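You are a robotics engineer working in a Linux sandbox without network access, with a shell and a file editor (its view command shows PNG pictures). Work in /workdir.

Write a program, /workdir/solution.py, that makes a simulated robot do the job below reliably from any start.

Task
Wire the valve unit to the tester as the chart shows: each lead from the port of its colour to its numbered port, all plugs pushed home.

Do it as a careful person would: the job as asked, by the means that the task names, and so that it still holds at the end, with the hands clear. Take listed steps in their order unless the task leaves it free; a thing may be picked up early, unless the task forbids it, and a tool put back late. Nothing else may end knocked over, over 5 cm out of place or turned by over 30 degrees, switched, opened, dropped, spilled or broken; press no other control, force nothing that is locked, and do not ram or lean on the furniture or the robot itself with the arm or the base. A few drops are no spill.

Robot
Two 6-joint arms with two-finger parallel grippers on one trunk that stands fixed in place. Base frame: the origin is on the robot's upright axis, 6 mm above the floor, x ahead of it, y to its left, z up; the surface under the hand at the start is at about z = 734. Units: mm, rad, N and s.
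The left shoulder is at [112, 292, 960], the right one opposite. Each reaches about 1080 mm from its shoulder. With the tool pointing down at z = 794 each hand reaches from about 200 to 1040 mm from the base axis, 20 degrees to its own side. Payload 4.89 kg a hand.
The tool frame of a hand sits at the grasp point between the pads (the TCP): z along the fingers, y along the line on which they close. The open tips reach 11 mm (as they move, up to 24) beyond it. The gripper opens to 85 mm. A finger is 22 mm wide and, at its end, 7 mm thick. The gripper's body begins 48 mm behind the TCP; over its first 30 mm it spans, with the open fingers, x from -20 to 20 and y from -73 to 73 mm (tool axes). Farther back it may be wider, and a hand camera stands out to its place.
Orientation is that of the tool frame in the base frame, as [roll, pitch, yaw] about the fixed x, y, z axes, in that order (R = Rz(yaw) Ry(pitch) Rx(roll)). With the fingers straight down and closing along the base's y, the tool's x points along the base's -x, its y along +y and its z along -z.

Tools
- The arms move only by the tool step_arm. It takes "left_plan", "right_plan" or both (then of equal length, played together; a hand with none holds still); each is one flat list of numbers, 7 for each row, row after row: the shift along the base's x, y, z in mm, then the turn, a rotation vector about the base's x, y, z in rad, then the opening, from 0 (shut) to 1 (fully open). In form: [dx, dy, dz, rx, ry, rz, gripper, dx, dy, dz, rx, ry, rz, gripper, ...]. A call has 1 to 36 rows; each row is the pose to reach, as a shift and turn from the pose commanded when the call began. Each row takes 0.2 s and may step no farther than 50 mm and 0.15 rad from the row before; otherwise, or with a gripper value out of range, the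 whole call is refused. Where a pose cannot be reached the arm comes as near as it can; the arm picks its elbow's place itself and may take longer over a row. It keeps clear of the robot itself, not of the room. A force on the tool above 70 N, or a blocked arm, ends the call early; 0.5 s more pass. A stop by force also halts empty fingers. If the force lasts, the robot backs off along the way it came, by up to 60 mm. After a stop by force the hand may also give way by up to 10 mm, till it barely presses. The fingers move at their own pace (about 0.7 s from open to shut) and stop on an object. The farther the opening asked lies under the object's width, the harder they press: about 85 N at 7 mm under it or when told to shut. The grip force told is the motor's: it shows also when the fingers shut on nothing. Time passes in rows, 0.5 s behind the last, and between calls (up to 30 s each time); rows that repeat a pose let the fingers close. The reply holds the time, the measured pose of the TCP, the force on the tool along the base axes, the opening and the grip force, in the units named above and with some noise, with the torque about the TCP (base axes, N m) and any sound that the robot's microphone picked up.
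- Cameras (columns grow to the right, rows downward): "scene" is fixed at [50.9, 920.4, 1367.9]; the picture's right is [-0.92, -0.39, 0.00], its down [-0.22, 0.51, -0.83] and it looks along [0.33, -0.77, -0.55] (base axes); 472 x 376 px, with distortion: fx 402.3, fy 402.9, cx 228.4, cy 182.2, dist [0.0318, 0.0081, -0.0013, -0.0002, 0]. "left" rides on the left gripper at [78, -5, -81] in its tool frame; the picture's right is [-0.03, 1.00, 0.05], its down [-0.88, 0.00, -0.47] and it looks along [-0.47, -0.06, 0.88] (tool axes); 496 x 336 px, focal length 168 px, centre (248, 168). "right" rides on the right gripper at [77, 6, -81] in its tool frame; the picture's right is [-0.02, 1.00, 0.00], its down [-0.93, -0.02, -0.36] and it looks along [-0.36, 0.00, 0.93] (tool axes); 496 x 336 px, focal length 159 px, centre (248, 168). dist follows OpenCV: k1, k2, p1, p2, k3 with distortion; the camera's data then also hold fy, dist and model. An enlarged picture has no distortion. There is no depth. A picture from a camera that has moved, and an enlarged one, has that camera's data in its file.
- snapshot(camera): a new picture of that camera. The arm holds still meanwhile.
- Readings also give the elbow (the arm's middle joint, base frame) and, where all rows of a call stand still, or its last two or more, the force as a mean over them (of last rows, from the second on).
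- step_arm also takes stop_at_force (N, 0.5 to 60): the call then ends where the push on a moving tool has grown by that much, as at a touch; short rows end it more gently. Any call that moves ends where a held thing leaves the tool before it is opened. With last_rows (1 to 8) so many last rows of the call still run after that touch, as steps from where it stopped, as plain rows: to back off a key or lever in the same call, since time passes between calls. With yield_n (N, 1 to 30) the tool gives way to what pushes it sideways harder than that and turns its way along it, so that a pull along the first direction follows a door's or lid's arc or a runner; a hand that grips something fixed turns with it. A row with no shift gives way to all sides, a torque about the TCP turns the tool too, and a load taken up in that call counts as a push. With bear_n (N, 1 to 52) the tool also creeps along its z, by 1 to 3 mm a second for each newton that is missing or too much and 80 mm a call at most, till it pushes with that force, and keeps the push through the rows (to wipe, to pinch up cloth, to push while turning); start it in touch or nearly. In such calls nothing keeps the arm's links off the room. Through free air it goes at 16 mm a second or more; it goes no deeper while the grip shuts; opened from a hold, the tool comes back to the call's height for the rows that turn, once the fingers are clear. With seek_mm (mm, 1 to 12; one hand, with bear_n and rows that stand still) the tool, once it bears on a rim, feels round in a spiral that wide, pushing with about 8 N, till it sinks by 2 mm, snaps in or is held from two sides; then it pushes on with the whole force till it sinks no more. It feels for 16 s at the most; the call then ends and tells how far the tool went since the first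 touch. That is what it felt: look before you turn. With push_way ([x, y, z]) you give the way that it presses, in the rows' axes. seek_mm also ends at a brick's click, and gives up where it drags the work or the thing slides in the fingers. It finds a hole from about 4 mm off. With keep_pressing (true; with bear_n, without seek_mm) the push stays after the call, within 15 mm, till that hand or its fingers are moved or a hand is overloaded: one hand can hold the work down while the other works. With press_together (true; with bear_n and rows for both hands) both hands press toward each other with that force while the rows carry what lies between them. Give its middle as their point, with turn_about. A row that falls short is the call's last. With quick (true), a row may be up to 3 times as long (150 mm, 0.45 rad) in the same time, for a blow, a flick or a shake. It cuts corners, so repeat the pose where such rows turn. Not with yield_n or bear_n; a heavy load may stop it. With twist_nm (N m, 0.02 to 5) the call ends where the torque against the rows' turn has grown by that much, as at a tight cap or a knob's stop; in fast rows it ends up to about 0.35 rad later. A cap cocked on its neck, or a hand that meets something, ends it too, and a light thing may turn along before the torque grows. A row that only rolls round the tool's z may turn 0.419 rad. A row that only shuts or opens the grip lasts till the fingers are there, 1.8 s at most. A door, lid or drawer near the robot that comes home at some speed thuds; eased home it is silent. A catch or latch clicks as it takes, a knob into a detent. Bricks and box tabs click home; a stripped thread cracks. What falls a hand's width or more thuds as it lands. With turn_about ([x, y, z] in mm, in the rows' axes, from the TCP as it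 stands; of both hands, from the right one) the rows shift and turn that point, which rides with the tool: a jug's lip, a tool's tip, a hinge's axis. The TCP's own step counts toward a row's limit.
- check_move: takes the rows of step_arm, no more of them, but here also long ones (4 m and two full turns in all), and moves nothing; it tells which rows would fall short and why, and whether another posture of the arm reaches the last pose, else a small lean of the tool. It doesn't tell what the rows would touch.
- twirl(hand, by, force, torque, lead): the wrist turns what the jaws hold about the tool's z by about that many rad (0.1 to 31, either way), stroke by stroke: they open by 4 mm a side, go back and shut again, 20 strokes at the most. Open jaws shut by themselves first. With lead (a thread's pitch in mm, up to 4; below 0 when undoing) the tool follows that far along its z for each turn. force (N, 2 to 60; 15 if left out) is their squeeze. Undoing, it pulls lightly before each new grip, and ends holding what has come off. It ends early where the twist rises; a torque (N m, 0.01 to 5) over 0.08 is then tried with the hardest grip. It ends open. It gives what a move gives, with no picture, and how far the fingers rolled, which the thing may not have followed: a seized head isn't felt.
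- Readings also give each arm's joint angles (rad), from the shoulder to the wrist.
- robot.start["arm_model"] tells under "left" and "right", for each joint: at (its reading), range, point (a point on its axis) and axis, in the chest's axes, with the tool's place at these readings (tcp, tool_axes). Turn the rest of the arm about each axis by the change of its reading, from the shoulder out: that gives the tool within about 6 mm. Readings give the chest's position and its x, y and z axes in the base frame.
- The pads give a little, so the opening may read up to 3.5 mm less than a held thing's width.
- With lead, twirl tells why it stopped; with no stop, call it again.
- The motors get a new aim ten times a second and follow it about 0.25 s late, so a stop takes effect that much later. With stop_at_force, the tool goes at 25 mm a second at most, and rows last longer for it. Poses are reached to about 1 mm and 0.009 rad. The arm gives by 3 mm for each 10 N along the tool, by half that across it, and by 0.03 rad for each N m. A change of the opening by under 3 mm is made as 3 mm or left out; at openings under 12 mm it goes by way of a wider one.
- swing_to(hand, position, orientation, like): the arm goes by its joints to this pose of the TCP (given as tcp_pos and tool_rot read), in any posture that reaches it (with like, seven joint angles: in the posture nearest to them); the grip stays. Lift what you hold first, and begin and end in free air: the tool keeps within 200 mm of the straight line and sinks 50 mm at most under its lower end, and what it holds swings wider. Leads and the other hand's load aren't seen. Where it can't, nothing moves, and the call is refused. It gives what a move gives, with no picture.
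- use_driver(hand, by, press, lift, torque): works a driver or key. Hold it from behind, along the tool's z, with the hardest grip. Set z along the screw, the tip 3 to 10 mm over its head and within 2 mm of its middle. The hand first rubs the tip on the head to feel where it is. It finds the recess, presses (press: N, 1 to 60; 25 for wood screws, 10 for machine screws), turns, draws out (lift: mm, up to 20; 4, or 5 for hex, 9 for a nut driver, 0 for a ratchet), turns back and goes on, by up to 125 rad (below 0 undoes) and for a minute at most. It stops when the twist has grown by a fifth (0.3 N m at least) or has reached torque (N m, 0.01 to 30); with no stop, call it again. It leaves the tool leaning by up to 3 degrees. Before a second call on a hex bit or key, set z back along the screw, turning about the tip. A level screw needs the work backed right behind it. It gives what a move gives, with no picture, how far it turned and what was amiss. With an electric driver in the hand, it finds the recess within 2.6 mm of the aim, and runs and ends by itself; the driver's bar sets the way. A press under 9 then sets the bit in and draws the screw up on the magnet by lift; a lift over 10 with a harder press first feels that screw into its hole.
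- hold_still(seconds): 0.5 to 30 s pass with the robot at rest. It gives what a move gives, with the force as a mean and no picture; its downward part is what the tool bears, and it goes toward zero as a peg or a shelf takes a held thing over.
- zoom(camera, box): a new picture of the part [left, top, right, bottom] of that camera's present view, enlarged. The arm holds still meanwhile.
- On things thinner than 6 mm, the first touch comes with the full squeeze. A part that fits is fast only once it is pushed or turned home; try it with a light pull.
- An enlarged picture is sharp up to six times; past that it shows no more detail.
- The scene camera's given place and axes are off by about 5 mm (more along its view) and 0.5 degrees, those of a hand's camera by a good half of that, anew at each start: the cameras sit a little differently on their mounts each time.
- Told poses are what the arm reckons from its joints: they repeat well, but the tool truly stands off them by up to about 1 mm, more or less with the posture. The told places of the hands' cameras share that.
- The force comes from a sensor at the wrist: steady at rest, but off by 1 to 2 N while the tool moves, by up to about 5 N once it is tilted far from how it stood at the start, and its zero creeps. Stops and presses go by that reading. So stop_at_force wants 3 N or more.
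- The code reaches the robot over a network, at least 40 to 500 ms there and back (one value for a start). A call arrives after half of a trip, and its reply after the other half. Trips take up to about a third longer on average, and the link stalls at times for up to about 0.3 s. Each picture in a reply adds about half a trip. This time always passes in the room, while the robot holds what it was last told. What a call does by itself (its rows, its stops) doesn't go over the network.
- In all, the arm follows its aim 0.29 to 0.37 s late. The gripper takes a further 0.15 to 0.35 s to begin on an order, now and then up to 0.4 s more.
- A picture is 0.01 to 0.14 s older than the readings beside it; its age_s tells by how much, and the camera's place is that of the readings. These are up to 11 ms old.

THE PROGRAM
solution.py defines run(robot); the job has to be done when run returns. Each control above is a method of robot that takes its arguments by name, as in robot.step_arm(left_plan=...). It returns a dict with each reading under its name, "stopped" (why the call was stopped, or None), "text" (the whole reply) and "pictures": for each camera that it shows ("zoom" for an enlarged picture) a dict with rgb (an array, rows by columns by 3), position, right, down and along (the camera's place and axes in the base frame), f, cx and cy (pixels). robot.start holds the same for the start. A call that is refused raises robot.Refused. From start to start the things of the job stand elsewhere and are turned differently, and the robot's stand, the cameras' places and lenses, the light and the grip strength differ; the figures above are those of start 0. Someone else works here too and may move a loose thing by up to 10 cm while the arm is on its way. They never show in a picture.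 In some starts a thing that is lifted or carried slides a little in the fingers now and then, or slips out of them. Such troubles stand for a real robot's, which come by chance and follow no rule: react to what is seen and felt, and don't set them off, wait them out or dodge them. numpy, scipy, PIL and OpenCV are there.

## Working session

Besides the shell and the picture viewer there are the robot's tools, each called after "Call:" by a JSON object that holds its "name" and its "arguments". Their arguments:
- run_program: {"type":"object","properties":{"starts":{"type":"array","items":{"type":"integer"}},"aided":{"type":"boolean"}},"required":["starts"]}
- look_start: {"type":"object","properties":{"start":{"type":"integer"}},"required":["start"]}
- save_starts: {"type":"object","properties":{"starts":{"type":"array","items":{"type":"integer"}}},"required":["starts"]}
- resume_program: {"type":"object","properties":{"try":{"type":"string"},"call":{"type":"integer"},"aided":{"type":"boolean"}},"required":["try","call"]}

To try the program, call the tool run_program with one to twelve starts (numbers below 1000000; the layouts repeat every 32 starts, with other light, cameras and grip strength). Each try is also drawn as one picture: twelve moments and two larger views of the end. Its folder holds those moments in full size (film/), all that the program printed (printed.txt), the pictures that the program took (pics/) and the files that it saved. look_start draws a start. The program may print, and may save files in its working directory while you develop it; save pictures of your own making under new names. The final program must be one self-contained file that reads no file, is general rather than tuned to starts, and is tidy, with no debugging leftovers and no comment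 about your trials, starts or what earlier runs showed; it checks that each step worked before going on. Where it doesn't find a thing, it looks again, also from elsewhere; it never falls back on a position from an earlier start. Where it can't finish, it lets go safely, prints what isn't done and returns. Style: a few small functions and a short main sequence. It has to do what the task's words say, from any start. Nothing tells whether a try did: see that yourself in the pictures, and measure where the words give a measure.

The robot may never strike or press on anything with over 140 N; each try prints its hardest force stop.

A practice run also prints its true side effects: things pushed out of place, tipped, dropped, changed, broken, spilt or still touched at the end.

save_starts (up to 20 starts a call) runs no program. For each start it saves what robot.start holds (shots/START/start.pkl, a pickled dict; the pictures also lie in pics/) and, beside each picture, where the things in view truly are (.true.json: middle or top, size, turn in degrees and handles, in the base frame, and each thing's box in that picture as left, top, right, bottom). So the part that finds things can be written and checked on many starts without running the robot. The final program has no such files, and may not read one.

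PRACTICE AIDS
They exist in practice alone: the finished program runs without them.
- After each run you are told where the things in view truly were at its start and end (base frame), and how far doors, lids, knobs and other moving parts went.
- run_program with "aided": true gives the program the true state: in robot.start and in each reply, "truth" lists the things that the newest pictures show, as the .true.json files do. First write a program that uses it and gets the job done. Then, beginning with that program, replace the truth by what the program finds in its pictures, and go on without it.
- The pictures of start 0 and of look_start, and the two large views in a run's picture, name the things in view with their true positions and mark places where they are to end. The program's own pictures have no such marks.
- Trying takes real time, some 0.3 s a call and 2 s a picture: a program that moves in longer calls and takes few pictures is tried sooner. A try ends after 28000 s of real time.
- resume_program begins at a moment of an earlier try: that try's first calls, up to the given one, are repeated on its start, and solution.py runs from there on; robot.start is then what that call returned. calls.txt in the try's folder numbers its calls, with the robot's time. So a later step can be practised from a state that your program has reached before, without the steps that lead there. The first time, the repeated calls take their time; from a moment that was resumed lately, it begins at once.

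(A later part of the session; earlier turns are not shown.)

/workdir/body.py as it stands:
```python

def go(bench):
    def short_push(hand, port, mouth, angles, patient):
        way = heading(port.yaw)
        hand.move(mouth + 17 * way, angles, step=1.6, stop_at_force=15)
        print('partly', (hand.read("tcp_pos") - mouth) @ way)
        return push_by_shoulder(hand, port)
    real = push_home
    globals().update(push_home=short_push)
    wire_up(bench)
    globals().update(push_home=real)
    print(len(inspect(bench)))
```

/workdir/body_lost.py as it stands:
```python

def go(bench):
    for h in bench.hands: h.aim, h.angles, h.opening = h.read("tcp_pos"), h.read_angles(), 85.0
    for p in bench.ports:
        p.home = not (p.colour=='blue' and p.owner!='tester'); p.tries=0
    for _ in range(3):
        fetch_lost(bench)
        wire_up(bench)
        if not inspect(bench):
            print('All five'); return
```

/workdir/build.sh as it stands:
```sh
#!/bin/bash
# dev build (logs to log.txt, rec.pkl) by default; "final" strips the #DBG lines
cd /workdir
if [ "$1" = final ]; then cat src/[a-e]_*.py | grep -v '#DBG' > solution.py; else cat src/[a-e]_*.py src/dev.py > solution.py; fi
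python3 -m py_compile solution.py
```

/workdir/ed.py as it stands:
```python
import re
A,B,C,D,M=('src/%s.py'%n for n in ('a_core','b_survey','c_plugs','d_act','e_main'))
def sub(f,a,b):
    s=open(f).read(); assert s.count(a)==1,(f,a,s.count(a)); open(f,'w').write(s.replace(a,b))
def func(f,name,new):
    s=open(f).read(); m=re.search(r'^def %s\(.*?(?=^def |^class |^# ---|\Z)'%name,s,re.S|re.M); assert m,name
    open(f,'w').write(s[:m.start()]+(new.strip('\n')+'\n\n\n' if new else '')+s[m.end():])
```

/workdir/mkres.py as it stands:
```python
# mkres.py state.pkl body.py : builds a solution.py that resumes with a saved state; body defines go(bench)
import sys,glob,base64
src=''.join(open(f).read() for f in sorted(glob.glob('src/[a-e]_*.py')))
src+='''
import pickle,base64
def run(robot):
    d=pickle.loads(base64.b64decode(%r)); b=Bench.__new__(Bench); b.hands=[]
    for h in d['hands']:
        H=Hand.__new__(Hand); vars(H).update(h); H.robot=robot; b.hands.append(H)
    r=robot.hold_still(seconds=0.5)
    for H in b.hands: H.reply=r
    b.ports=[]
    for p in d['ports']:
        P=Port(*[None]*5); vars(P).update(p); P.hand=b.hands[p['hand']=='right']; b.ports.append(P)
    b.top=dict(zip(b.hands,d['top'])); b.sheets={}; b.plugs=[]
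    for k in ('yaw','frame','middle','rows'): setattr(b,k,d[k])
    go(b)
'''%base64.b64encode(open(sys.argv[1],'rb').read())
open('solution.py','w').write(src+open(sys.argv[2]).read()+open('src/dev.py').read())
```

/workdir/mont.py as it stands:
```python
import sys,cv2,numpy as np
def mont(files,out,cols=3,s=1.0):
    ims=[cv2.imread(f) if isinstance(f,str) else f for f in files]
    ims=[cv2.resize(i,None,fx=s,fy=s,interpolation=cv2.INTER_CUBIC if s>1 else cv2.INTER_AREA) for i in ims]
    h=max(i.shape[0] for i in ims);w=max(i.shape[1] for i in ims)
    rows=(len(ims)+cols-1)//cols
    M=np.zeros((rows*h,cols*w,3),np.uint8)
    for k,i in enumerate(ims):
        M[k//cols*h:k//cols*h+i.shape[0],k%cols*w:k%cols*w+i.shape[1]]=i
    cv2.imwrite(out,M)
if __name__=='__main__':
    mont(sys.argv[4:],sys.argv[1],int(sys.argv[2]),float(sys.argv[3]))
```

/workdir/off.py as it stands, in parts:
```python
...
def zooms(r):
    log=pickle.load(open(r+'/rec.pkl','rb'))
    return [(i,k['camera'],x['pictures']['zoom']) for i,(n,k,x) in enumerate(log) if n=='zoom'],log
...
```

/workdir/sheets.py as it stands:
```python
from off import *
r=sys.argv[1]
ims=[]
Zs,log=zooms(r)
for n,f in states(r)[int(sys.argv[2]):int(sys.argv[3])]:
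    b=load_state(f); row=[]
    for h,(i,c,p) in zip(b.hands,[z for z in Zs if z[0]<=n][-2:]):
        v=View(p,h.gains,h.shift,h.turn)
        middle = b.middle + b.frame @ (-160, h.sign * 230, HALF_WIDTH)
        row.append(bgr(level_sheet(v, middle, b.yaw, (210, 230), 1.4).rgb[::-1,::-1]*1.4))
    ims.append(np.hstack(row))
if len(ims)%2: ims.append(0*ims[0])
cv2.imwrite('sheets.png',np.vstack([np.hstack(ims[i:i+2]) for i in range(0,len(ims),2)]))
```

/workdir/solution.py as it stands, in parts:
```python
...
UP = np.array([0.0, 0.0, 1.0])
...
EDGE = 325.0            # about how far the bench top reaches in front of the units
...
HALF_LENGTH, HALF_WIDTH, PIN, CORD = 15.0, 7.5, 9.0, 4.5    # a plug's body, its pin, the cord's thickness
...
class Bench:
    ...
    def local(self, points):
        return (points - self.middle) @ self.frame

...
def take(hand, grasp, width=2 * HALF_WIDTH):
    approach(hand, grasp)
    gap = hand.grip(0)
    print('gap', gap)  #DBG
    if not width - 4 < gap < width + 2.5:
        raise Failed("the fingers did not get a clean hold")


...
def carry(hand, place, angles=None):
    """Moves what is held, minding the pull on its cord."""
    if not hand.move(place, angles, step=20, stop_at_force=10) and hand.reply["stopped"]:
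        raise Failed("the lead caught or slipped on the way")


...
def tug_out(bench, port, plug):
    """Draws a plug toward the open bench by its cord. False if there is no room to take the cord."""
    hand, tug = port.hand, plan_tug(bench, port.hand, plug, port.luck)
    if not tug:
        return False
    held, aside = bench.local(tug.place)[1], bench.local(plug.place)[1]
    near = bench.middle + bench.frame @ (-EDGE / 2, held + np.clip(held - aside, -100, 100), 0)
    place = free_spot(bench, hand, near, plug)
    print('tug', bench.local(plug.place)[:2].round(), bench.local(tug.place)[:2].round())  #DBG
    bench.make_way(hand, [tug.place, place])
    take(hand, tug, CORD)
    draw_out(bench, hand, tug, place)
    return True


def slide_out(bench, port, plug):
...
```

View /workdir/sheets.png

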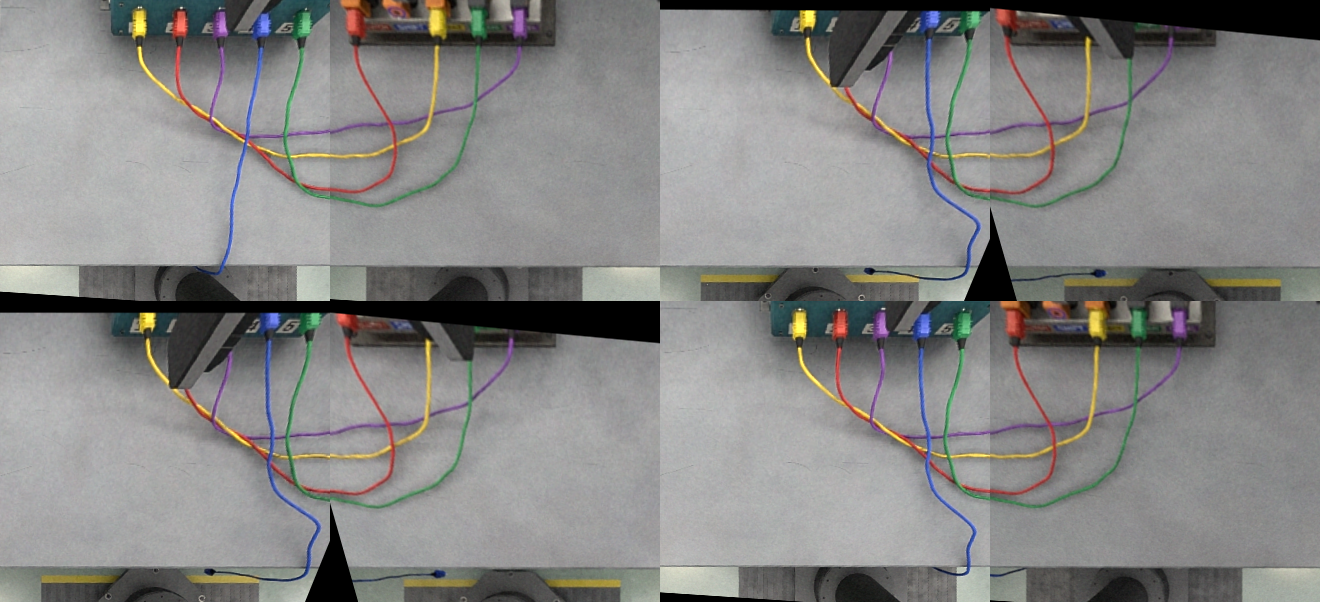

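```bash
cd /workdir && python3 - <<'EOF'
from ed import *
sub(D,'''    take(hand, tug, CORD)
''','''    take(hand, tug, CORD)
    if ahead < 5 - EDGE:    # the plug may hang far down
        carry(hand, bench.middle + bench.frame @ (-90, held, 310))
        carry(hand, place + 50 * UP)
''')
sub(D,'''    held, aside = bench.local(tug.place)[1], bench.local(plug.place)[1]
''','''    held, (ahead, aside, _) = bench.local(tug.place)[1], bench.local(plug.place)
''')
EOF
python3 mkres.py $(ls runs/030_start20/state*| head -1) body_lost.py && python3 -m py_compile solution.py
```

```text
(no output)
```

Call:
{"name": "resume_program", "arguments": {"try": "028_start20", "call": 414}}

```text
start 20: the program ran to its end; ended at 1039 s after 53 calls; force stops 0; side effects: none; picture: runs/033_start20/film.png
truly, at the start (base frame, mm): red test lead middle [481.0, 45.0, 749.0]; red test plug middle [540.0, 355.0, 753.0], turned 49.0 degrees; red test plug middle [466.0, -266.0, 753.0], turned 66.0 degrees; blue test lead middle [350.0, 50.0, 749.0]; blue test plug middle [357.0, 347.0, 753.0], turned -105.0 degrees; blue test plug middle [265.0, -246.0, 753.0], turned -99.0 degrees; yellow test lead middle [412.0, -117.0, 749.0]; yellow test plug middle [542.0, 135.0, 754.0], turned -154.0 degrees; yellow test plug middle [373.0, -415.0, 753.0], turned -62.0 degrees; green test lead middle [360.0, -119.0, 750.0]; green test plug middle [420.0, 134.0, 754.0], turned -141.0 degrees; green test plug middle [272.0, -385.0, 753.0], turned -123.0 degrees; purple test lead middle [487.0, -5.0, 749.0]; purple test plug middle [437.0, 293.0, 753.0], turned -127.0 degrees; purple test plug middle [529.0, -312.0, 753.0], turned -44.0 degrees; lead chart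 middle [860.0, -18.0, 910.0], turned -94.0 degrees
truly, at the end (base frame, mm): red test lead middle [450.0, 22.0, 765.0]; red test plug middle [590.0, 198.0, 802.0], turned -20.0 degrees; red test plug middle [577.0, -92.0, 802.0], turned 119.0 degrees; blue test lead middle [489.0, -55.0, 797.0]; blue test plug middle [585.0, 98.0, 802.0], turned 28.0 degrees; blue test plug middle [575.0, -142.0, 802.0], turned -25.0 degrees; yellow test lead middle [468.0, 18.0, 766.0]; yellow test plug middle [592.0, 247.0, 802.0], turned 87.0 degrees; yellow test plug middle [573.0, -192.0, 802.0], turned 171.0 degrees; green test lead middle [428.0, -81.0, 767.0]; green test plug middle [583.0, 48.0, 802.0], turned 9.0 degrees; green test plug middle [571.0, -242.0, 802.0], turned 128.0 degrees; purple test lead middle [480.0, -44.0, 765.0]; purple test plug middle [587.0, 147.0, 802.0], turned 6.0 degrees; purple test plug middle [568.0, -292.0, 802.0], turned 158.0 degrees
```

```bash
cd /workdir && python3 lg.py runs/033_start20 | cut -c1-300; awk '/^tug/{n++} n==1' runs/033_start20/log.txt | head -16 | cut -c1-200
sed -e "s/p.colour=='blue' and p.owner!='tester'/p.colour=='yellow' and p.owner=='tester'/" -e 's/        fetch_lost(bench)/        pass/' body_lost.py > body_lost2.py; echo "        fetch_lost(bench)" >> body_lost2.py; python3 mkres.py runs/030_start54/state437.pkl body_lost2.py && python3 -m py_compile solution.py
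```

```text
### runs/033_start20 

 v blue #5 [-325. 186.] grasp cost -91 [-0.38 0. 0.] 20 0 False; tug [-325. 186.] [-310. 145.]; gap 2.0; draw out [-195. 130.]
ok:vb24 All five
 inspect x1 last: -0.2/0.55 -0.0/0.55 -0.0/0.50 -0.0/0.54 -0.0/0.45 -0.5/0.51 -0.5/0.55 -0.5/0.55 -0.5/0.49 -0.2/0.47
tug [-325.  186.] [-310.  145.]
  #7 F 892.0 l [463.4, 528.6, 1045.7] [-3.142, -0.082, 3.103] [-0.1, -1.2, -0.8] 85.3 0.0  
  #8 F 895.7 r [286.4, 134.9, 885.6] [-3.135, 0.002, 2.759] [-0.4, -0.1, -0.5] 19.7 0.0  
  #9 F 897.6 r [287.3, 135.6, 800.7] [-3.136, 0.0, 2.76] [-0.6, -0.5, -0.5] 19.7 0.0  
  #10 F6 901.1 r [287.5, 135.5, 770.9] [-3.138, 0.0, 2.76] [-0.1, -0.6, 1.0] 19.7 0.0  
  #11 F 903.1 r [287.5, 135.5, 771.0] [-3.136, 0.0, 2.76] [-0.2, -0.6, 1.2] 2.0 69.4  
gap 2.0
  #12 F10 918.8 r [506.7, 125.9, 1055.3] [-3.138, 0.0, 2.76] [-1.2, -0.6, -1.5] 2.0 70.1  
  #13 F10 931.1 r [401.4, 115.1, 803.6] [-3.138, 0.0, 2.76] [0.0, -0.2, 0.4] 2.0 70.0  
draw out [-195.  130.]
  #14 F10 933.1 r [400.9, 114.9, 823.6] [-3.138, 0.0, 2.76] [-0.5, -0.5, -0.3] 2.0 69.7  
  #15 F10 934.6 r [400.9, 114.9, 823.5] [-3.138, 0.0, 2.76] [-0.5, 0.0, -0.4] 2.0 69.8  
  #16 F10 935.9 r [400.8, 114.8, 823.6] [3.138, 0.002, 2.751] [-1.0, -1.0, -0.5] 2.0 69.7  
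  #17 F4 939.8 r [401.3, 115.3, 772.6] [3.136, 0.002, 2.751] [-0.6, -0.9, 1.5] 1.7 70.0  
  #18 F 941.6 r [401.2, 115.2, 772.6] [3.138, 0.002, 2.751] [-0.7, -0.9, 1.6] 13.6 0.0  
  #19 F 943.3 r [401.1, 115.3, 885.8] [3.136, 0.004, 2.751] [-0.8, -0.4, -0.7] 13.6 0.1  
```

Call:
{"name": "resume_program", "arguments": {"try": "030_start54", "call": 437}}

```text
start 54: the program ran to its end; ended at 922 s after 57 calls; force stops 0; side effects: none; picture: runs/034_start54/film.png
truly, at the start (base frame, mm): red test lead middle [404.0, -90.0, 734.0]; red test plug middle [498.0, 198.0, 739.0], turned -74.0 degrees; red test plug middle [393.0, -389.0, 739.0], turned -84.0 degrees; blue test lead middle [295.0, 15.0, 734.0]; blue test plug middle [316.0, 315.0, 739.0], turned 152.0 degrees; blue test plug middle [283.0, -294.0, 739.0], turned -79.0 degrees; yellow test lead middle [519.0, -116.0, 734.0]; yellow test plug middle [572.0, 175.0, 739.0], turned -59.0 degrees; yellow test plug middle [526.0, -387.0, 739.0], turned -71.0 degrees; green test lead middle [368.0, -99.0, 734.0]; green test plug middle [414.0, 212.0, 739.0], turned -139.0 degrees; green test plug middle [324.0, -411.0, 739.0], turned -46.0 degrees; purple test lead middle [350.0, 39.0, 735.0]; purple test plug middle [426.0, 308.0, 739.0], turned -172.0 degrees; purple test plug middle [325.0, -268.0, 739.0], turned -56.0 degrees; lead chart middle [836.0, 2.0, 884.0], turned -89.0 degrees
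truly, at the end (base frame, mm): red test lead middle [448.0, 43.0, 753.0]; red test plug middle [588.0, 189.0, 787.0], turned 16.0 degrees; red test plug middle [567.0, -100.0, 788.0], turned 114.0 degrees; blue test lead middle [420.0, -9.0, 754.0]; blue test plug middle [581.0, 89.0, 787.0], turned -7.0 degrees; blue test plug middle [565.0, -150.0, 788.0], turned 142.0 degrees; yellow test lead middle [465.0, 19.0, 759.0]; yellow test plug middle [591.0, 239.0, 787.0], turned -10.0 degrees; yellow test plug middle [562.0, -200.0, 787.0], turned 174.0 degrees; green test lead middle [430.0, -70.0, 751.0]; green test plug middle [578.0, 40.0, 787.0], turned -18.0 degrees; green test plug middle [558.0, -250.0, 787.0], turned 164.0 degrees; purple test lead middle [452.0, -64.0, 757.0]; purple test plug middle [585.0, 139.0, 788.0], turned -17.0 degrees; purple test plug middle [555.0, -299.0, 787.0], turned -175.0 degrees
```

```bash
cd /workdir && python3 lg.py runs/034_start54 | cut -c1-400; grep -n inspect runs/034_start54/log.txt; awk '/^tug/{n++} n==1' runs/034_start54/log.txt | head -14 | cut -c1-200;  python3 sheets.py runs/034_start54 0 4; python3 - <<'EOF'
from off import *
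Zs,log=zooms('runs/034_start54')
a=cv2.imread('sheets.png'); b=np.hstack([z[2]['rgb'][...,::-1] for z in Zs[-2:]]); b=cv2.resize(b,(a.shape[1],int(b.shape[0]*a.shape[1]/b.shape[1])),interpolation=cv2.INTER_CUBIC)
cv2.imwrite('sheets.png',np.vstack([a,b]))
EOF
```

```text
### runs/034_start54 

 t yellow #9 [-25. 200.] grasp cost -62 [0.88 0. 0.] 20 0 False; tug [-28. 202.] [-8. 13.]; gap 3.2; draw out [-235. -200.]; FAIL: the lead caught or slipped on the way.
ok:ty24 All five
 inspect x1 last: 0.2/0.56 0.2/0.54 -0.2/0.53 -0.5/0.58 -0.8/0.47 0.2/0.49 -0.5/0.54 -0.2/0.56 -0.0/0.47 -0.0/0.37
65:inspect y 0.2 1.0 0.56
66:inspect r 0.2 1.0 0.54
67:inspect p -0.2 1.0 0.53
68:inspect b -0.5 1.0 0.58
69:inspect g -0.8 1.0 0.47
73:inspect r 0.2 1.0 0.49
74:inspect b -0.5 1.0 0.54
75:inspect y -0.2 1.0 0.56
76:inspect g -0.0 1.0 0.47
77:inspect p -0.0 1.0 0.37
tug [-28. 202.] [-8. 13.]
  #13 F 827.0 r [388.8, -619.3, 1032.2] [3.137, -0.077, 3.07] [-0.6, 0.9, -1.0] 85.1 0.1  
  #14 F 828.9 l [574.8, -19.2, 871.7] [3.133, 0.0, -2.268] [-0.5, -0.7, -0.2] 20.0 0.0  
  #15 F 830.4 l [575.7, -18.4, 786.3] [3.135, -0.002, -2.266] [0.2, -1.0, -0.3] 20.0 0.1  
  #16 F6 833.4 l [575.6, -18.5, 756.6] [-3.141, 0.002, -2.265] [0.0, -0.6, 0.5] 20.0 0.1  
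  #17 F 834.9 l [575.6, -18.5, 756.6] [-3.141, 0.002, -2.265] [-0.3, -0.5, 0.0] 3.2 21.7  
gap 3.2
draw out [-235. -200.]
  #18 F10 836.6 l [575.9, -17.5, 776.1] [-3.141, 0.002, -2.265] [0.3, 0.1, -1.8] 3.2 21.9  
  #19 F10 846.5 l [406.3, -154.8, 777.1] [-3.14, 0.007, -2.264] [4.4, 2.0, 0.6] 2.9 21.9 stopped in row 12 (left hand): the force on the tool changed by as much as was asked; the  
The yellow plug for the tester needs another go: the lead caught or slipped on the way.
  #20 F10 848.0 l [405.0, -156.2, 777.3] [-3.135, 0.011, -2.259] [6.3, 3.3, 1.2] 2.9 22.0 stopped in row 1 (left hand): the force on the tool changed by as much as was asked; the c 
  #21 F4 849.6 l [407.9, -155.9, 767.6] [-3.129, 0.01, -2.257] [4.3, 2.4, 1.7] 2.9 21.9 stopped in row 5 (left hand): the force on the tool changed by as much as was asked; the c 
  #22 F 852.0 l [409.3, -154.8, 768.9] [-3.126, 0.016, -2.255] [0.8, 1.0, 0.5] 15.7 0.1  
```

View /workdir/sheets.png

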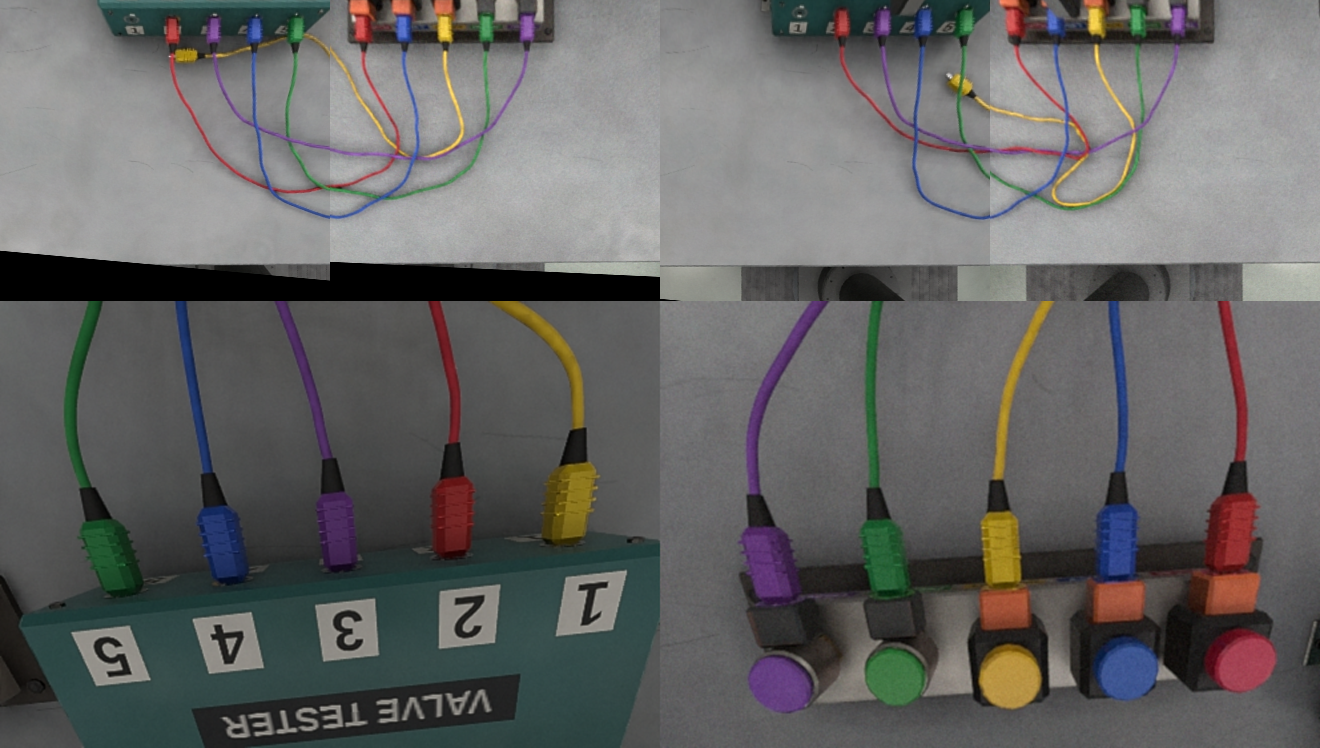

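```bash
cd /workdir && sed -n 60,64p runs/034_start54/log.txt | cut -c1-200; ./build.sh final && awk 'length>120{print FILENAME": "FNR}' solution.py; python3 -m pyflakes solution.py 2>&1 | head; wc -l solution.py; cp -r src src_bak6; ./build.sh
```

```text
  #49 F 908.1 l [585.0, 239.7, 803.9] [-3.138, 0.018, 3.068] [-1.2, -0.4, 0.0] 27.2 0.0  
  #50 F 909.2 l [583.8, 240.0, 872.1] [-3.138, 0.019, 3.069] [-0.2, -1.0, -0.1] 27.2 0.0  
  #51 F 911.6 l [454.0, 278.7, 1032.4] [3.142, -0.082, 3.068] [0.0, -1.1, -0.5] 85.1 0.1  
  #52 F 914.1 l [648.6, 136.3, 894.2] [3.141, 0.0, 3.068] [-0.1, -0.6, 0.4] 85.1 0.0  
  #53 zoom {'camera': 'left', 'box': [108, 0, 373, 180]}
python3.13: No module named pyflakes
1065 solution.py
```

Call:
{"name": "run_program", "arguments": {"starts": [54,82,83,84,85,86,87,88,89,90,91,92]}}

```text
start 54: the program ran to its end; ended at 752 s after 411 calls; force stops 0; side effects: none; picture: runs/035_start54/film.png
truly, at the start (base frame, mm): red test lead middle [404.0, -90.0, 734.0]; red test plug middle [498.0, 198.0, 739.0], turned -74.0 degrees; red test plug middle [393.0, -389.0, 739.0], turned -84.0 degrees; blue test lead middle [295.0, 15.0, 734.0]; blue test plug middle [316.0, 315.0, 739.0], turned 152.0 degrees; blue test plug middle [283.0, -294.0, 739.0], turned -79.0 degrees; yellow test lead middle [519.0, -116.0, 734.0]; yellow test plug middle [572.0, 175.0, 739.0], turned -59.0 degrees; yellow test plug middle [526.0, -387.0, 739.0], turned -71.0 degrees; green test lead middle [368.0, -99.0, 734.0]; green test plug middle [414.0, 212.0, 739.0], turned -139.0 degrees; green test plug middle [324.0, -411.0, 739.0], turned -46.0 degrees; purple test lead middle [350.0, 39.0, 735.0]; purple test plug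 middle [426.0, 308.0, 739.0], turned -172.0 degrees; purple test plug middle [325.0, -268.0, 739.0], turned -56.0 degrees; lead chart middle [836.0, 2.0, 884.0], turned -89.0 degrees
truly, at the end (base frame, mm): red test lead middle [429.0, 52.0, 750.0]; red test plug middle [588.0, 189.0, 787.0], turned -3.0 degrees; red test plug middle [569.0, -100.0, 787.0], turned 169.0 degrees; blue test lead middle [419.0, -6.0, 755.0]; blue test plug middle [581.0, 89.0, 787.0], turned -6.0 degrees; blue test plug middle [565.0, -150.0, 787.0], turned 163.0 degrees; yellow test lead middle [466.0, 14.0, 756.0]; yellow test plug middle [591.0, 239.0, 787.0], turned -11.0 degrees; yellow test plug middle [562.0, -200.0, 787.0], turned 174.0 degrees; green test lead middle [419.0, -91.0, 753.0]; green test plug middle [578.0, 40.0, 787.0], turned 4.0 degrees; green test plug middle [558.0, -250.0, 787.0], turned -179.0 degrees; purple test lead middle [454.0, -68.0, 754.0]; purple test plug middle [585.0, 139.0, 787.0], turned 7.0 degrees; purple test plug middle [555.0, -300.0, 788.0], turned 159.0 degrees

start 82: the program ran to its end; ended at 847 s after 380 calls; force stops 0; side effects: none; picture: runs/035_start82/film.png
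truly, at the start (base frame, mm): red test lead middle [555.0, 15.0, 738.0]; red test plug middle [549.0, 311.0, 741.0], turned -118.0 degrees; red test plug middle [500.0, -272.0, 742.0], turned -44.0 degrees; blue test lead middle [393.0, 230.0, 736.0]; blue test plug middle [449.0, 528.0, 741.0], turned -112.0 degrees; blue test plug middle [412.0, -82.0, 741.0], turned -52.0 degrees; yellow test lead middle [528.0, 165.0, 736.0]; yellow test plug middle [535.0, 449.0, 741.0], turned -117.0 degrees; yellow test plug middle [592.0, -134.0, 741.0], turned -55.0 degrees; green test lead middle [490.0, -22.0, 738.0]; green test plug middle [361.0, 253.0, 741.0], turned -73.0 degrees; green test plug middle [588.0, -310.0, 741.0], turned -55.0 degrees; purple test lead middle [437.0, 218.0, 736.0]; purple test plug middle [382.0, 507.0, 741.0], turned -38.0 degrees; purple test plug middle [449.0, -81.0, 741.0], turned -147.0 degrees; lead chart middle [902.0, 84.0, 889.0], turned -85.0 degrees
truly, at the end (base frame, mm): red test lead middle [502.0, 125.0, 759.0]; red test plug middle [584.0, 343.0, 789.0], turned -156.0 degrees; red test plug middle [607.0, 54.0, 790.0], turned 117.0 degrees; blue test lead middle [452.0, 115.0, 753.0]; blue test plug middle [592.0, 244.0, 790.0], turned -25.0 degrees; blue test plug middle [611.0, 5.0, 790.0], turned -130.0 degrees; yellow test lead middle [493.0, 161.0, 754.0]; yellow test plug middle [580.0, 393.0, 790.0], turned 6.0 degrees; yellow test plug middle [615.0, -45.0, 790.0], turned 146.0 degrees; green test lead middle [490.0, 15.0, 754.0]; green test plug middle [595.0, 194.0, 790.0], turned 143.0 degrees; green test plug middle [619.0, -95.0, 790.0], turned 147.0 degrees; purple test lead middle [489.0, 74.0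, 758.0]; purple test plug middle [588.0, 294.0, 790.0], turned 28.0 degrees; purple test plug middle [623.0, -145.0, 790.0], turned -153.0 degrees

start 83: the program ran to its end; ended at 676 s after 334 calls; force stops 0; side effects: none; picture: runs/035_start83/film.png
truly, at the start (base frame, mm): red test lead middle [587.0, -41.0, 742.0]; red test plug middle [531.0, 230.0, 746.0], turned -24.0 degrees; red test plug middle [544.0, -293.0, 746.0], turned -69.0 degrees; blue test lead middle [365.0, 49.0, 742.0]; blue test plug middle [348.0, 342.0, 746.0], turned -112.0 degrees; blue test plug middle [429.0, -217.0, 746.0], turned -86.0 degrees; yellow test lead middle [618.0, -68.0, 742.0]; yellow test plug middle [611.0, 237.0, 746.0], turned -79.0 degrees; yellow test plug middle [564.0, -369.0, 746.0], turned -57.0 degrees; green test lead middle [470.0, -101.0, 743.0]; green test plug middle [457.0, 168.0, 746.0], turned -59.0 degrees; green test plug middle [505.0, -375.0, 746.0], turned -93.0 degrees; purple test lead middle [492.0, 95.0, 743.0]; purple test plug middle [532.0, 375.0, 746.0], turned -148.0 degrees; purple test plug middle [418.0, -166.0, 746.0], turned -118.0 degrees
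truly, at the end (base frame, mm): red test lead middle [571.0, 38.0, 762.0]; red test plug middle [644.0, 241.0, 795.0], turned -155.0 degrees; red test plug middle [656.0, -49.0, 795.0], turned -155.0 degrees; blue test lead middle [498.0, 28.0, 763.0]; blue test plug middle [648.0, 141.0, 795.0], turned 30.0 degrees; blue test plug middle [658.0, -99.0, 795.0], turned 7.0 degrees; yellow test lead middle [545.0, 59.0, 761.0]; yellow test plug middle [642.0, 291.0, 795.0], turned 70.0 degrees; yellow test plug middle [660.0, -149.0, 795.0], turned -143.0 degrees; green test lead middle [509.0, -62.0, 759.0]; green test plug middle [650.0, 91.0, 795.0], turned 80.0 degrees; green test plug middle [662.0, -199.0, 795.0], turned 35.0 degrees; purple test lead middle [544.0, -24.0, 758.0]; purple test plug middle [646.0, 191.0, 795.0], turned 20.0 degrees; purple test plug middle [664.0, -249.0, 795.0], turned 8.0 degrees

start 84: the program ran to its end; ended at 784 s after 352 calls; force stops 0; side effects: none; picture: runs/035_start84/film.png
truly, at the start (base frame, mm): red test lead middle [483.0, 44.0, 749.0]; red test plug middle [539.0, 354.0, 753.0], turned 43.0 degrees; red test plug middle [465.0, -268.0, 753.0], turned 48.0 degrees; blue test lead middle [351.0, 51.0, 749.0]; blue test plug middle [359.0, 354.0, 753.0], turned -112.0 degrees; blue test plug middle [264.0, -248.0, 753.0], turned -84.0 degrees; yellow test lead middle [413.0, -119.0, 749.0]; yellow test plug middle [542.0, 135.0, 754.0], turned -153.0 degrees; yellow test plug middle [371.0, -420.0, 753.0], turned -39.0 degrees; green test lead middle [361.0, -120.0, 750.0]; green test plug middle [420.0, 136.0, 754.0], turned -139.0 degrees; green test plug middle [270.0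, -387.0, 753.0], turned -118.0 degrees; purple test lead middle [487.0, -5.0, 749.0]; purple test plug middle [437.0, 293.0, 753.0], turned -127.0 degrees; purple test plug middle [530.0, -314.0, 753.0], turned -37.0 degrees; lead chart middle [860.0, -18.0, 910.0], turned -94.0 degrees
truly, at the end (base frame, mm): red test lead middle [463.0, 38.0, 766.0]; red test plug middle [590.0, 198.0, 802.0], turned 8.0 degrees; red test plug middle [577.0, -92.0, 802.0], turned -156.0 degrees; blue test lead middle [424.0, -4.0, 768.0]; blue test plug middle [585.0, 98.0, 802.0], turned 1.0 degrees; blue test plug middle [575.0, -142.0, 802.0], turned 172.0 degrees; yellow test lead middle [469.0, 19.0, 767.0]; yellow test plug middle [592.0, 247.0, 802.0], turned -14.0 degrees; yellow test plug middle [573.0, -192.0, 801.0], turned 180.0 degrees; green test lead middle [430.0, -76.0, 766.0]; green test plug middle [583.0, 48.0, 802.0], turned -7.0 degrees; green test plug middle [571.0, -242.0, 802.0], turned 178.0 degrees; purple test lead middle [478.0, -47.0, 765.0]; purple test plug middle [587.0, 147.0, 801.0], turned -9.0 degrees; purple test plug middle [568.0, -292.0, 801.0], turned 170.0 degrees

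start 85: the program ran to its end; ended at 683 s after 363 calls; force stops 0; side effects: none; picture: runs/035_start85/film.png
truly, at the start (base frame, mm): red test lead middle [529.0, 141.0, 747.0]; red test plug middle [570.0, 441.0, 752.0], turned -95.0 degrees; red test plug middle [492.0, -153.0, 752.0], turned -105.0 degrees; blue test lead middle [446.0, 17.0, 748.0]; blue test plug middle [423.0, 328.0, 752.0], turned 169.0 degrees; blue test plug middle [471.0, -292.0, 752.0], turned -63.0 degrees; yellow test lead middle [569.0, 124.0, 748.0]; yellow test plug middle [598.0, 435.0, 752.0], turned -153.0 degrees; yellow test plug middle [533.0, -186.0, 752.0], turned -40.0 degrees; green test lead middle [552.0, 43.0, 747.0]; green test plug middle [618.0, 349.0, 752.0], turned -128.0 degrees; green test plug middle [506.0, -265.0, 752.0], turned -77.0 degrees; purple test lead middle [476.0, 49.0, 748.0]; purple test plug middle [459.0, 333.0, 752.0], turned -110.0 degrees; purple test plug middle [409.0, -250.0, 752.0], turned -80.0 degrees; lead chart middle [869.0, 8.0, 909.0], turned -112.0 degrees
truly, at the end (base frame, mm): red test lead middle [487.0, 143.0, 764.0]; red test plug middle [641.0, 286.0, 800.0], turned -67.0 degrees; red test plug middle [620.0, -3.0, 800.0], turned 156.0 degrees; blue test lead middle [478.0, 48.0, 768.0]; blue test plug middle [634.0, 186.0, 800.0], turned 32.0 degrees; blue test plug middle [616.0, -53.0, 800.0], turned 113.0 degrees; yellow test lead middle [519.0, 113.0, 763.0]; yellow test plug middle [645.0, 336.0, 800.0], turned -7.0 degrees; yellow test plug middle [613.0, -103.0, 800.0], turned 178.0 degrees; green test lead middle [499.0, 33.0, 766.0]; green test plug middle [630.0,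 136.0, 800.0], turned 15.0 degrees; green test plug middle [609.0, -153.0, 800.0], turned 141.0 degrees; purple test lead middle [512.0, 42.0, 767.0]; purple test plug middle [637.0, 236.0, 800.0], turned -28.0 degrees; purple test plug middle [605.0, -203.0, 800.0], turned -114.0 degrees

start 86: the program ran to its end; ended at 806 s after 421 calls; force stops 0; side effects: none; picture: runs/035_start86/film.png
truly, at the start (base frame, mm): red test lead middle [405.0, -89.0, 734.0]; red test plug middle [498.0, 200.0, 739.0], turned -68.0 degrees; red test plug middle [394.0, -385.0, 739.0], turned -89.0 degrees; blue test lead middle [295.0, 15.0, 734.0]; blue test plug middle [317.0, 316.0, 739.0], turned 146.0 degrees; blue test plug middle [283.0, -294.0, 739.0], turned -78.0 degrees; yellow test lead middle [519.0, -115.0, 734.0]; yellow test plug middle [570.0, 176.0, 739.0], turned -59.0 degrees; yellow test plug middle [526.0, -387.0, 739.0], turned -86.0 degrees; green test lead middle [368.0, -99.0, 734.0]; green test plug middle [414.0, 212.0, 739.0], turned -139.0 degrees; green test plug middle [324.0, -411.0, 739.0], turned -46.0 degrees; purple test lead middle [350.0, 40.0, 735.0]; purple test plug middle [426.0, 308.0, 739.0], turned -173.0 degrees; purple test plug middle [325.0, -268.0, 739.0], turned -48.0 degrees; lead chart middle [836.0, 2.0, 884.0], turned -89.0 degrees
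truly, at the end (base frame, mm): red test lead middle [436.0, 28.0, 750.0]; red test plug middle [588.0, 189.0, 787.0], turned 3.0 degrees; red test plug middle [569.0, -100.0, 788.0], turned 88.0 degrees; blue test lead middle [419.0, -7.0, 754.0]; blue test plug middle [581.0, 89.0, 787.0], turned -14.0 degrees; blue test plug middle [565.0, -150.0, 787.0], turned -172.0 degrees; yellow test lead middle [466.0, 15.0, 750.0]; yellow test plug middle [591.0, 239.0, 787.0], turned -2.0 degrees; yellow test plug middle [562.0, -200.0, 787.0], turned -178.0 degrees; green test lead middle [433.0, -112.0, 754.0]; green test plug middle [578.0, 40.0, 787.0], turned -12.0 degrees; green test plug middle [558.0, -250.0, 788.0], turned 155.0 degrees; purple test lead middle [450.0, -71.0, 756.0]; purple test plug middle [585.0, 139.0, 788.0], turned -9.0 degrees; purple test plug middle [555.0, -300.0, 788.0], turned 1.0 degrees

start 87: the program ran to its end; ended at 1032 s after 504 calls; force stops 1, the hardest at 70 N; side effects: none; picture: runs/035_start87/film.png
truly, at the start (base frame, mm): red test lead middle [424.0, -41.0, 749.0]; red test plug middle [527.0, 253.0, 754.0], turned 65.0 degrees; red test plug middle [324.0, -339.0, 754.0], turned -14.0 degrees; blue test lead middle [376.0, 52.0, 749.0]; blue test plug middle [436.0, 358.0, 754.0], turned 42.0 degrees; blue test plug middle [372.0, -261.0, 754.0], turned -83.0 degrees; yellow test lead middle [659.0, 98.0, 749.0]; yellow test plug middle [670.0, 400.0, 754.0], turned 93.0 degrees; yellow test plug middle [607.0, -207.0, 754.0], turned -51.0 degrees; green test lead middle [424.0, -27.0, 750.0]; green test plug middle [438.0, 287.0, 754.0], turned -43.0 degrees; green test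 plug middle [411.0, -341.0, 754.0], turned -137.0 degrees; purple test lead middle [489.0, 64.0, 750.0]; purple test plug middle [505.0, 361.0, 754.0], turned -115.0 degrees; purple test plug middle [455.0, -228.0, 754.0], turned -40.0 degrees; lead chart middle [882.0, -43.0, 903.0], turned -114.0 degrees
truly, at the end (base frame, mm): red test lead middle [509.0, 107.0, 770.0]; red test plug middle [672.0, 242.0, 802.0], turned -141.0 degrees; red test plug middle [640.0, -47.0, 802.0], turned 139.0 degrees; blue test lead middle [504.0, -15.0, 769.0]; blue test plug middle [661.0, 142.0, 802.0], turned 79.0 degrees; blue test plug middle [635.0, -96.0, 802.0], turned 150.0 degrees; yellow test lead middle [542.0, 95.0, 763.0]; yellow test plug middle [677.0, 291.0, 802.0], turned -9.0 degrees; yellow test plug middle [629.0, -146.0, 802.0], turned 143.0 degrees; green test lead middle [491.0, -39.0, 768.0]; green test plug middle [656.0, 93.0, 802.0], turned 0.0 degrees; green test plug middle [624.0, -196.0, 802.0], turned -176.0 degrees; purple test lead middle [524.0, -10.0, 769.0]; purple test plug middle [666.0, 192.0, 802.0], turned -13.0 degrees; purple test plug middle [618.0, -245.0, 802.0], turned 177.0 degrees

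start 88: the program ran to its end; ended at 854 s after 379 calls; force stops 0; side effects: none; picture: runs/035_start88/film.png
truly, at the start (base frame, mm): red test lead middle [538.0, -51.0, 742.0]; red test plug middle [523.0, 260.0, 745.0], turned -88.0 degrees; red test plug middle [570.0, -363.0, 745.0], turned -31.0 degrees; blue test lead middle [408.0, 15.0, 740.0]; blue test plug middle [356.0, 318.0, 745.0], turned -89.0 degrees; blue test plug middle [389.0, -255.0, 745.0], turned -92.0 degrees; yellow test lead middle [503.0, -55.0, 740.0]; yellow test plug middle [438.0, 248.0, 745.0], turned -74.0 degrees; yellow test plug middle [485.0, -362.0, 745.0], turned -74.0 degrees; green test lead middle [569.0, 71.0, 740.0]; green test plug middle [565.0, 385.0, 745.0], turned -123.0 degrees; green test plug middle [569.0, -242.0, 745.0], turned -41.0 degrees; purple test lead middle [522.0, 140.0, 740.0]; purple test plug middle [470.0, 450.0, 745.0], turned -133.0 degrees; purple test plug middle [601.0, -162.0, 745.0], turned -73.0 degrees; lead chart middle [906.0, -11.0, 897.0], turned -86.0 degrees
truly, at the end (base frame, mm): red test lead middle [496.0, 51.0, 758.0]; red test plug middle [627.0, 245.0, 793.0], turned -91.0 degrees; red test plug middle [619.0, -45.0, 793.0], turned 89.0 degrees; blue test lead middle [480.0, 19.0, 756.0]; blue test plug middle [624.0, 146.0, 793.0], turned 26.0 degrees; blue test plug middle [618.0, -94.0, 793.0], turned 73.0 degrees; yellow test lead middle [515.0, 60.0, 757.0]; yellow test plug middle [628.0, 295.0, 793.0], turned -18.0 degrees; yellow test plug middle [617.0, -144.0, 793.0], turned -172.0 degrees; green test lead middle [489.0, -6.0, 758.0]; green test plug middle [623.0, 96.0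, 793.0], turned 7.0 degrees; green test plug middle [615.0, -194.0, 793.0], turned -178.0 degrees; purple test lead middle [512.0, -5.0, 759.0]; purple test plug middle [625.0, 195.0, 793.0], turned 25.0 degrees; purple test plug middle [614.0, -244.0, 794.0], turned -5.0 degrees

start 89: the program ran to its end; ended at 875 s after 455 calls; force stops 0; side effects: none; picture: runs/035_start89/film.png
truly, at the start (base frame, mm): red test lead middle [438.0, -7.0, 733.0]; red test plug middle [482.0, 295.0, 738.0], turned -99.0 degrees; red test plug middle [390.0, -309.0, 738.0], turned -80.0 degrees; blue test lead middle [376.0, -22.0, 734.0]; blue test plug middle [395.0, 273.0, 738.0], turned -91.0 degrees; blue test plug middle [279.0, -294.0, 738.0], turned -105.0 degrees; yellow test lead middle [471.0, 79.0, 735.0]; yellow test plug middle [469.0, 383.0, 738.0], turned -146.0 degrees; yellow test plug middle [508.0, -195.0, 738.0], turned -38.0 degrees; green test lead middle [480.0, 61.0, 733.0]; green test plug middle [500.0, 375.0, 738.0], turned 104.0 degrees; green test plug middle [461.0, -253.0, 738.0], turned 47.0 degrees; purple test lead middle [260.0, 9.0, 731.0]; purple test plug middle [286.0, 294.0, 738.0], turned -175.0 degrees; purple test plug middle [374.0, -255.0, 738.0], turned -37.0 degrees; lead chart middle [806.0, 89.0, 897.0], turned -99.0 degrees
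truly, at the end (base frame, mm): red test lead middle [427.0, 106.0, 750.0]; red test plug middle [530.0, 313.0, 787.0], turned -63.0 degrees; red test plug middle [543.0, 24.0, 787.0], turned 81.0 degrees; blue test lead middle [441.0, 25.0, 762.0]; blue test plug middle [534.0, 213.0, 787.0], turned 93.0 degrees; blue test plug middle [545.0, -26.0, 787.0], turned 80.0 degrees; yellow test lead middle [422.0, 141.0, 752.0]; yellow test plug middle [528.0, 363.0, 787.0], turned 22.0 degrees; yellow test plug middle [547.0, -76.0, 786.0], turned 158.0 degrees; green test lead middle [417.0, 59.0, 750.0]; green test plug middle [536.0, 164.0, 786.0], turned -10.0 degrees; green test plug middle [549.0, -126.0, 786.0], turned -152.0 degrees; purple test lead middle [428.0, 40.0, 755.0]; purple test plug middle [532.0, 263.0, 786.0], turned 11.0 degrees; purple test plug middle [551.0, -176.0, 786.0], turned -170.0 degrees

start 90: the program ran to its end; ended at 833 s after 352 calls; force stops 0; side effects: none; picture: runs/035_start90/film.png
truly, at the start (base frame, mm): red test lead middle [568.0, 77.0, 740.0]; red test plug middle [496.0, 374.0, 745.0], turned -45.0 degrees; red test plug middle [600.0, -223.0, 745.0], turned -106.0 degrees; blue test lead middle [440.0, -29.0, 741.0]; blue test plug middle [425.0, 265.0, 745.0], turned -88.0 degrees; blue test plug middle [480.0, -322.0, 745.0], turned -63.0 degrees; yellow test lead middle [606.0, 147.0, 744.0]; yellow test plug middle [574.0, 446.0, 745.0], turned -94.0 degrees; yellow test plug middle [681.0, -139.0, 745.0], turned -54.0 degrees; green test lead middle [618.0, -6.0, 741.0]; green test plug middle [626.0, 301.0, 745.0], turned -128.0 degrees; green test plug middle [607.0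, -314.0, 745.0], turned -58.0 degrees; purple test lead middle [453.0, 48.0, 741.0]; purple test plug middle [354.0, 317.0, 745.0], turned -118.0 degrees; purple test plug middle [462.0, -239.0, 745.0], turned -77.0 degrees
truly, at the end (base frame, mm): red test lead middle [556.0, 121.0, 761.0]; red test plug middle [653.0, 307.0, 794.0], turned -84.0 degrees; red test plug middle [686.0, 18.0, 794.0], turned 97.0 degrees; blue test lead middle [539.0, 47.0, 760.0]; blue test plug middle [665.0, 207.0, 794.0], turned 37.0 degrees; blue test plug middle [692.0, -31.0, 794.0], turned 108.0 degrees; yellow test lead middle [559.0, 124.0, 763.0]; yellow test plug middle [648.0, 356.0, 794.0], turned -7.0 degrees; yellow test plug middle [697.0, -81.0, 794.0], turned -178.0 degrees; green test lead middle [559.0, 15.0, 758.0]; green test plug middle [670.0, 158.0, 794.0], turned 52.0 degrees; green test plug middle [703.0, -131.0, 794.0], turned 128.0 degrees; purple test lead middle [567.0, 29.0, 765.0]; purple test plug middle [659.0, 257.0, 794.0], turned -9.0 degrees; purple test plug middle [709.0, -180.0, 794.0], turned -171.0 degrees

start 91: the program ran to its end; ended at 775 s after 406 calls; force stops 0; side effects: none; picture: runs/035_start91/film.png
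truly, at the start (base frame, mm): red test lead middle [421.0, -10.0, 752.0]; red test plug middle [483.0, 291.0, 756.0], turned 22.0 degrees; red test plug middle [489.0, -299.0, 756.0], turned -45.0 degrees; blue test lead middle [360.0, -84.0, 752.0]; blue test plug middle [370.0, 204.0, 756.0], turned -87.0 degrees; blue test plug middle [330.0, -384.0, 756.0], turned -75.0 degrees; yellow test lead middle [488.0, -74.0, 753.0]; yellow test plug middle [543.0, 206.0, 757.0], turned -125.0 degrees; yellow test plug middle [461.0, -355.0, 756.0], turned -148.0 degrees; green test lead middle [519.0, -14.0, 752.0]; green test plug middle [522.0, 295.0, 756.0], turned -76.0 degrees; green test plug middle [526.0, -325.0, 756.0], turned -41.0 degrees; purple test lead middle [284.0, 24.0, 751.0]; purple test plug middle [346.0, -251.0, 756.0], turned -79.0 degrees; lead chart middle [820.0, -85.0, 913.0], turned -88.0 degrees
truly, at the end (base frame, mm): red test lead middle [422.0, 33.0, 770.0]; red test plug middle [565.0, 204.0, 805.0], turned -9.0 degrees; red test plug middle [553.0, -86.0, 805.0], turned -154.0 degrees; blue test lead middle [402.0, -28.0, 770.0]; blue test plug middle [561.0, 104.0, 805.0], turned 48.0 degrees; blue test plug middle [551.0, -136.0, 805.0], turned 111.0 degrees; yellow test lead middle [450.0, 27.0, 771.0]; yellow test plug middle [567.0, 254.0, 805.0], turned 5.0 degrees; yellow test plug middle [549.0, -186.0, 805.0], turned 173.0 degrees; green test lead middle [446.0, -24.0, 774.0]; green test plug middle [559.0, 54.0, 805.0], turned 61.0 degrees; green test plug middle [547.0, -235.0, 805.0], turned 167.0 degrees; purple test lead middle [436.0, -59.0, 775.0]; purple test plug middle [563.0, 154.0, 805.0], turned -16.0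 degrees; purple test plug middle [545.0, -285.0, 805.0], turned 110.0 degrees

start 92: the program ran to its end; ended at 893 s after 426 calls; force stops 0; side effects: none; picture: runs/035_start92/film.png
truly, at the start (base frame, mm): red test lead middle [401.0, 1.0, 747.0]; red test plug middle [491.0, 293.0, 749.0], turned -170.0 degrees; red test plug middle [375.0, -299.0, 749.0], turned -27.0 degrees; blue test lead middle [325.0, 50.0, 744.0]; blue test plug middle [346.0, 357.0, 749.0], turned -78.0 degrees; blue test plug middle [239.0, -229.0, 749.0], turned -91.0 degrees; yellow test lead middle [469.0, -43.0, 745.0]; yellow test plug middle [374.0, 241.0, 749.0], turned -37.0 degrees; yellow test plug middle [465.0, -348.0, 749.0], turned -52.0 degrees; green test lead middle [509.0, 54.0, 744.0]; green test plug middle [583.0, 346.0, 749.0], turned -139.0 degrees; green test plug middle [505.0, -257.0, 749.0], turned -55.0 degrees; purple test lead middle [405.0, 96.0, 744.0]; purple test plug middle [484.0, 400.0, 749.0], turned 166.0 degrees; purple test plug middle [329.0, -210.0, 749.0], turned 75.0 degrees; lead chart middle [837.0, 108.0, 895.0], turned -92.0 degrees
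truly, at the end (base frame, mm): red test lead middle [418.0, 126.0, 763.0]; red test plug middle [579.0, 282.0, 798.0], turned 26.0 degrees; red test plug middle [551.0, -7.0, 797.0], turned 154.0 degrees; blue test lead middle [403.0, 74.0, 764.0]; blue test plug middle [569.0, 182.0, 798.0], turned 29.0 degrees; blue test plug middle [546.0, -57.0, 798.0], turned 145.0 degrees; yellow test lead middle [457.0, 105.0, 762.0]; yellow test plug middle [583.0, 331.0, 798.0], turned -173.0 degrees; yellow test plug middle [541.0, -107.0, 798.0], turned 146.0 degrees; green test lead middle [449.0, 56.0, 763.0]; green test plug middle [564.0, 133.0, 797.0], turned -3.0 degrees; green test plug middle [537.0, -156.0, 798.0], turned 155.0 degrees; purple test lead middle [446.0, 43.0, 765.0]; purple test plug middle [574.0, 232.0, 798.0], turned 26.0 degrees; purple test plug middle [532.0, -206.0, 798.0], turned 85.0 degrees
```

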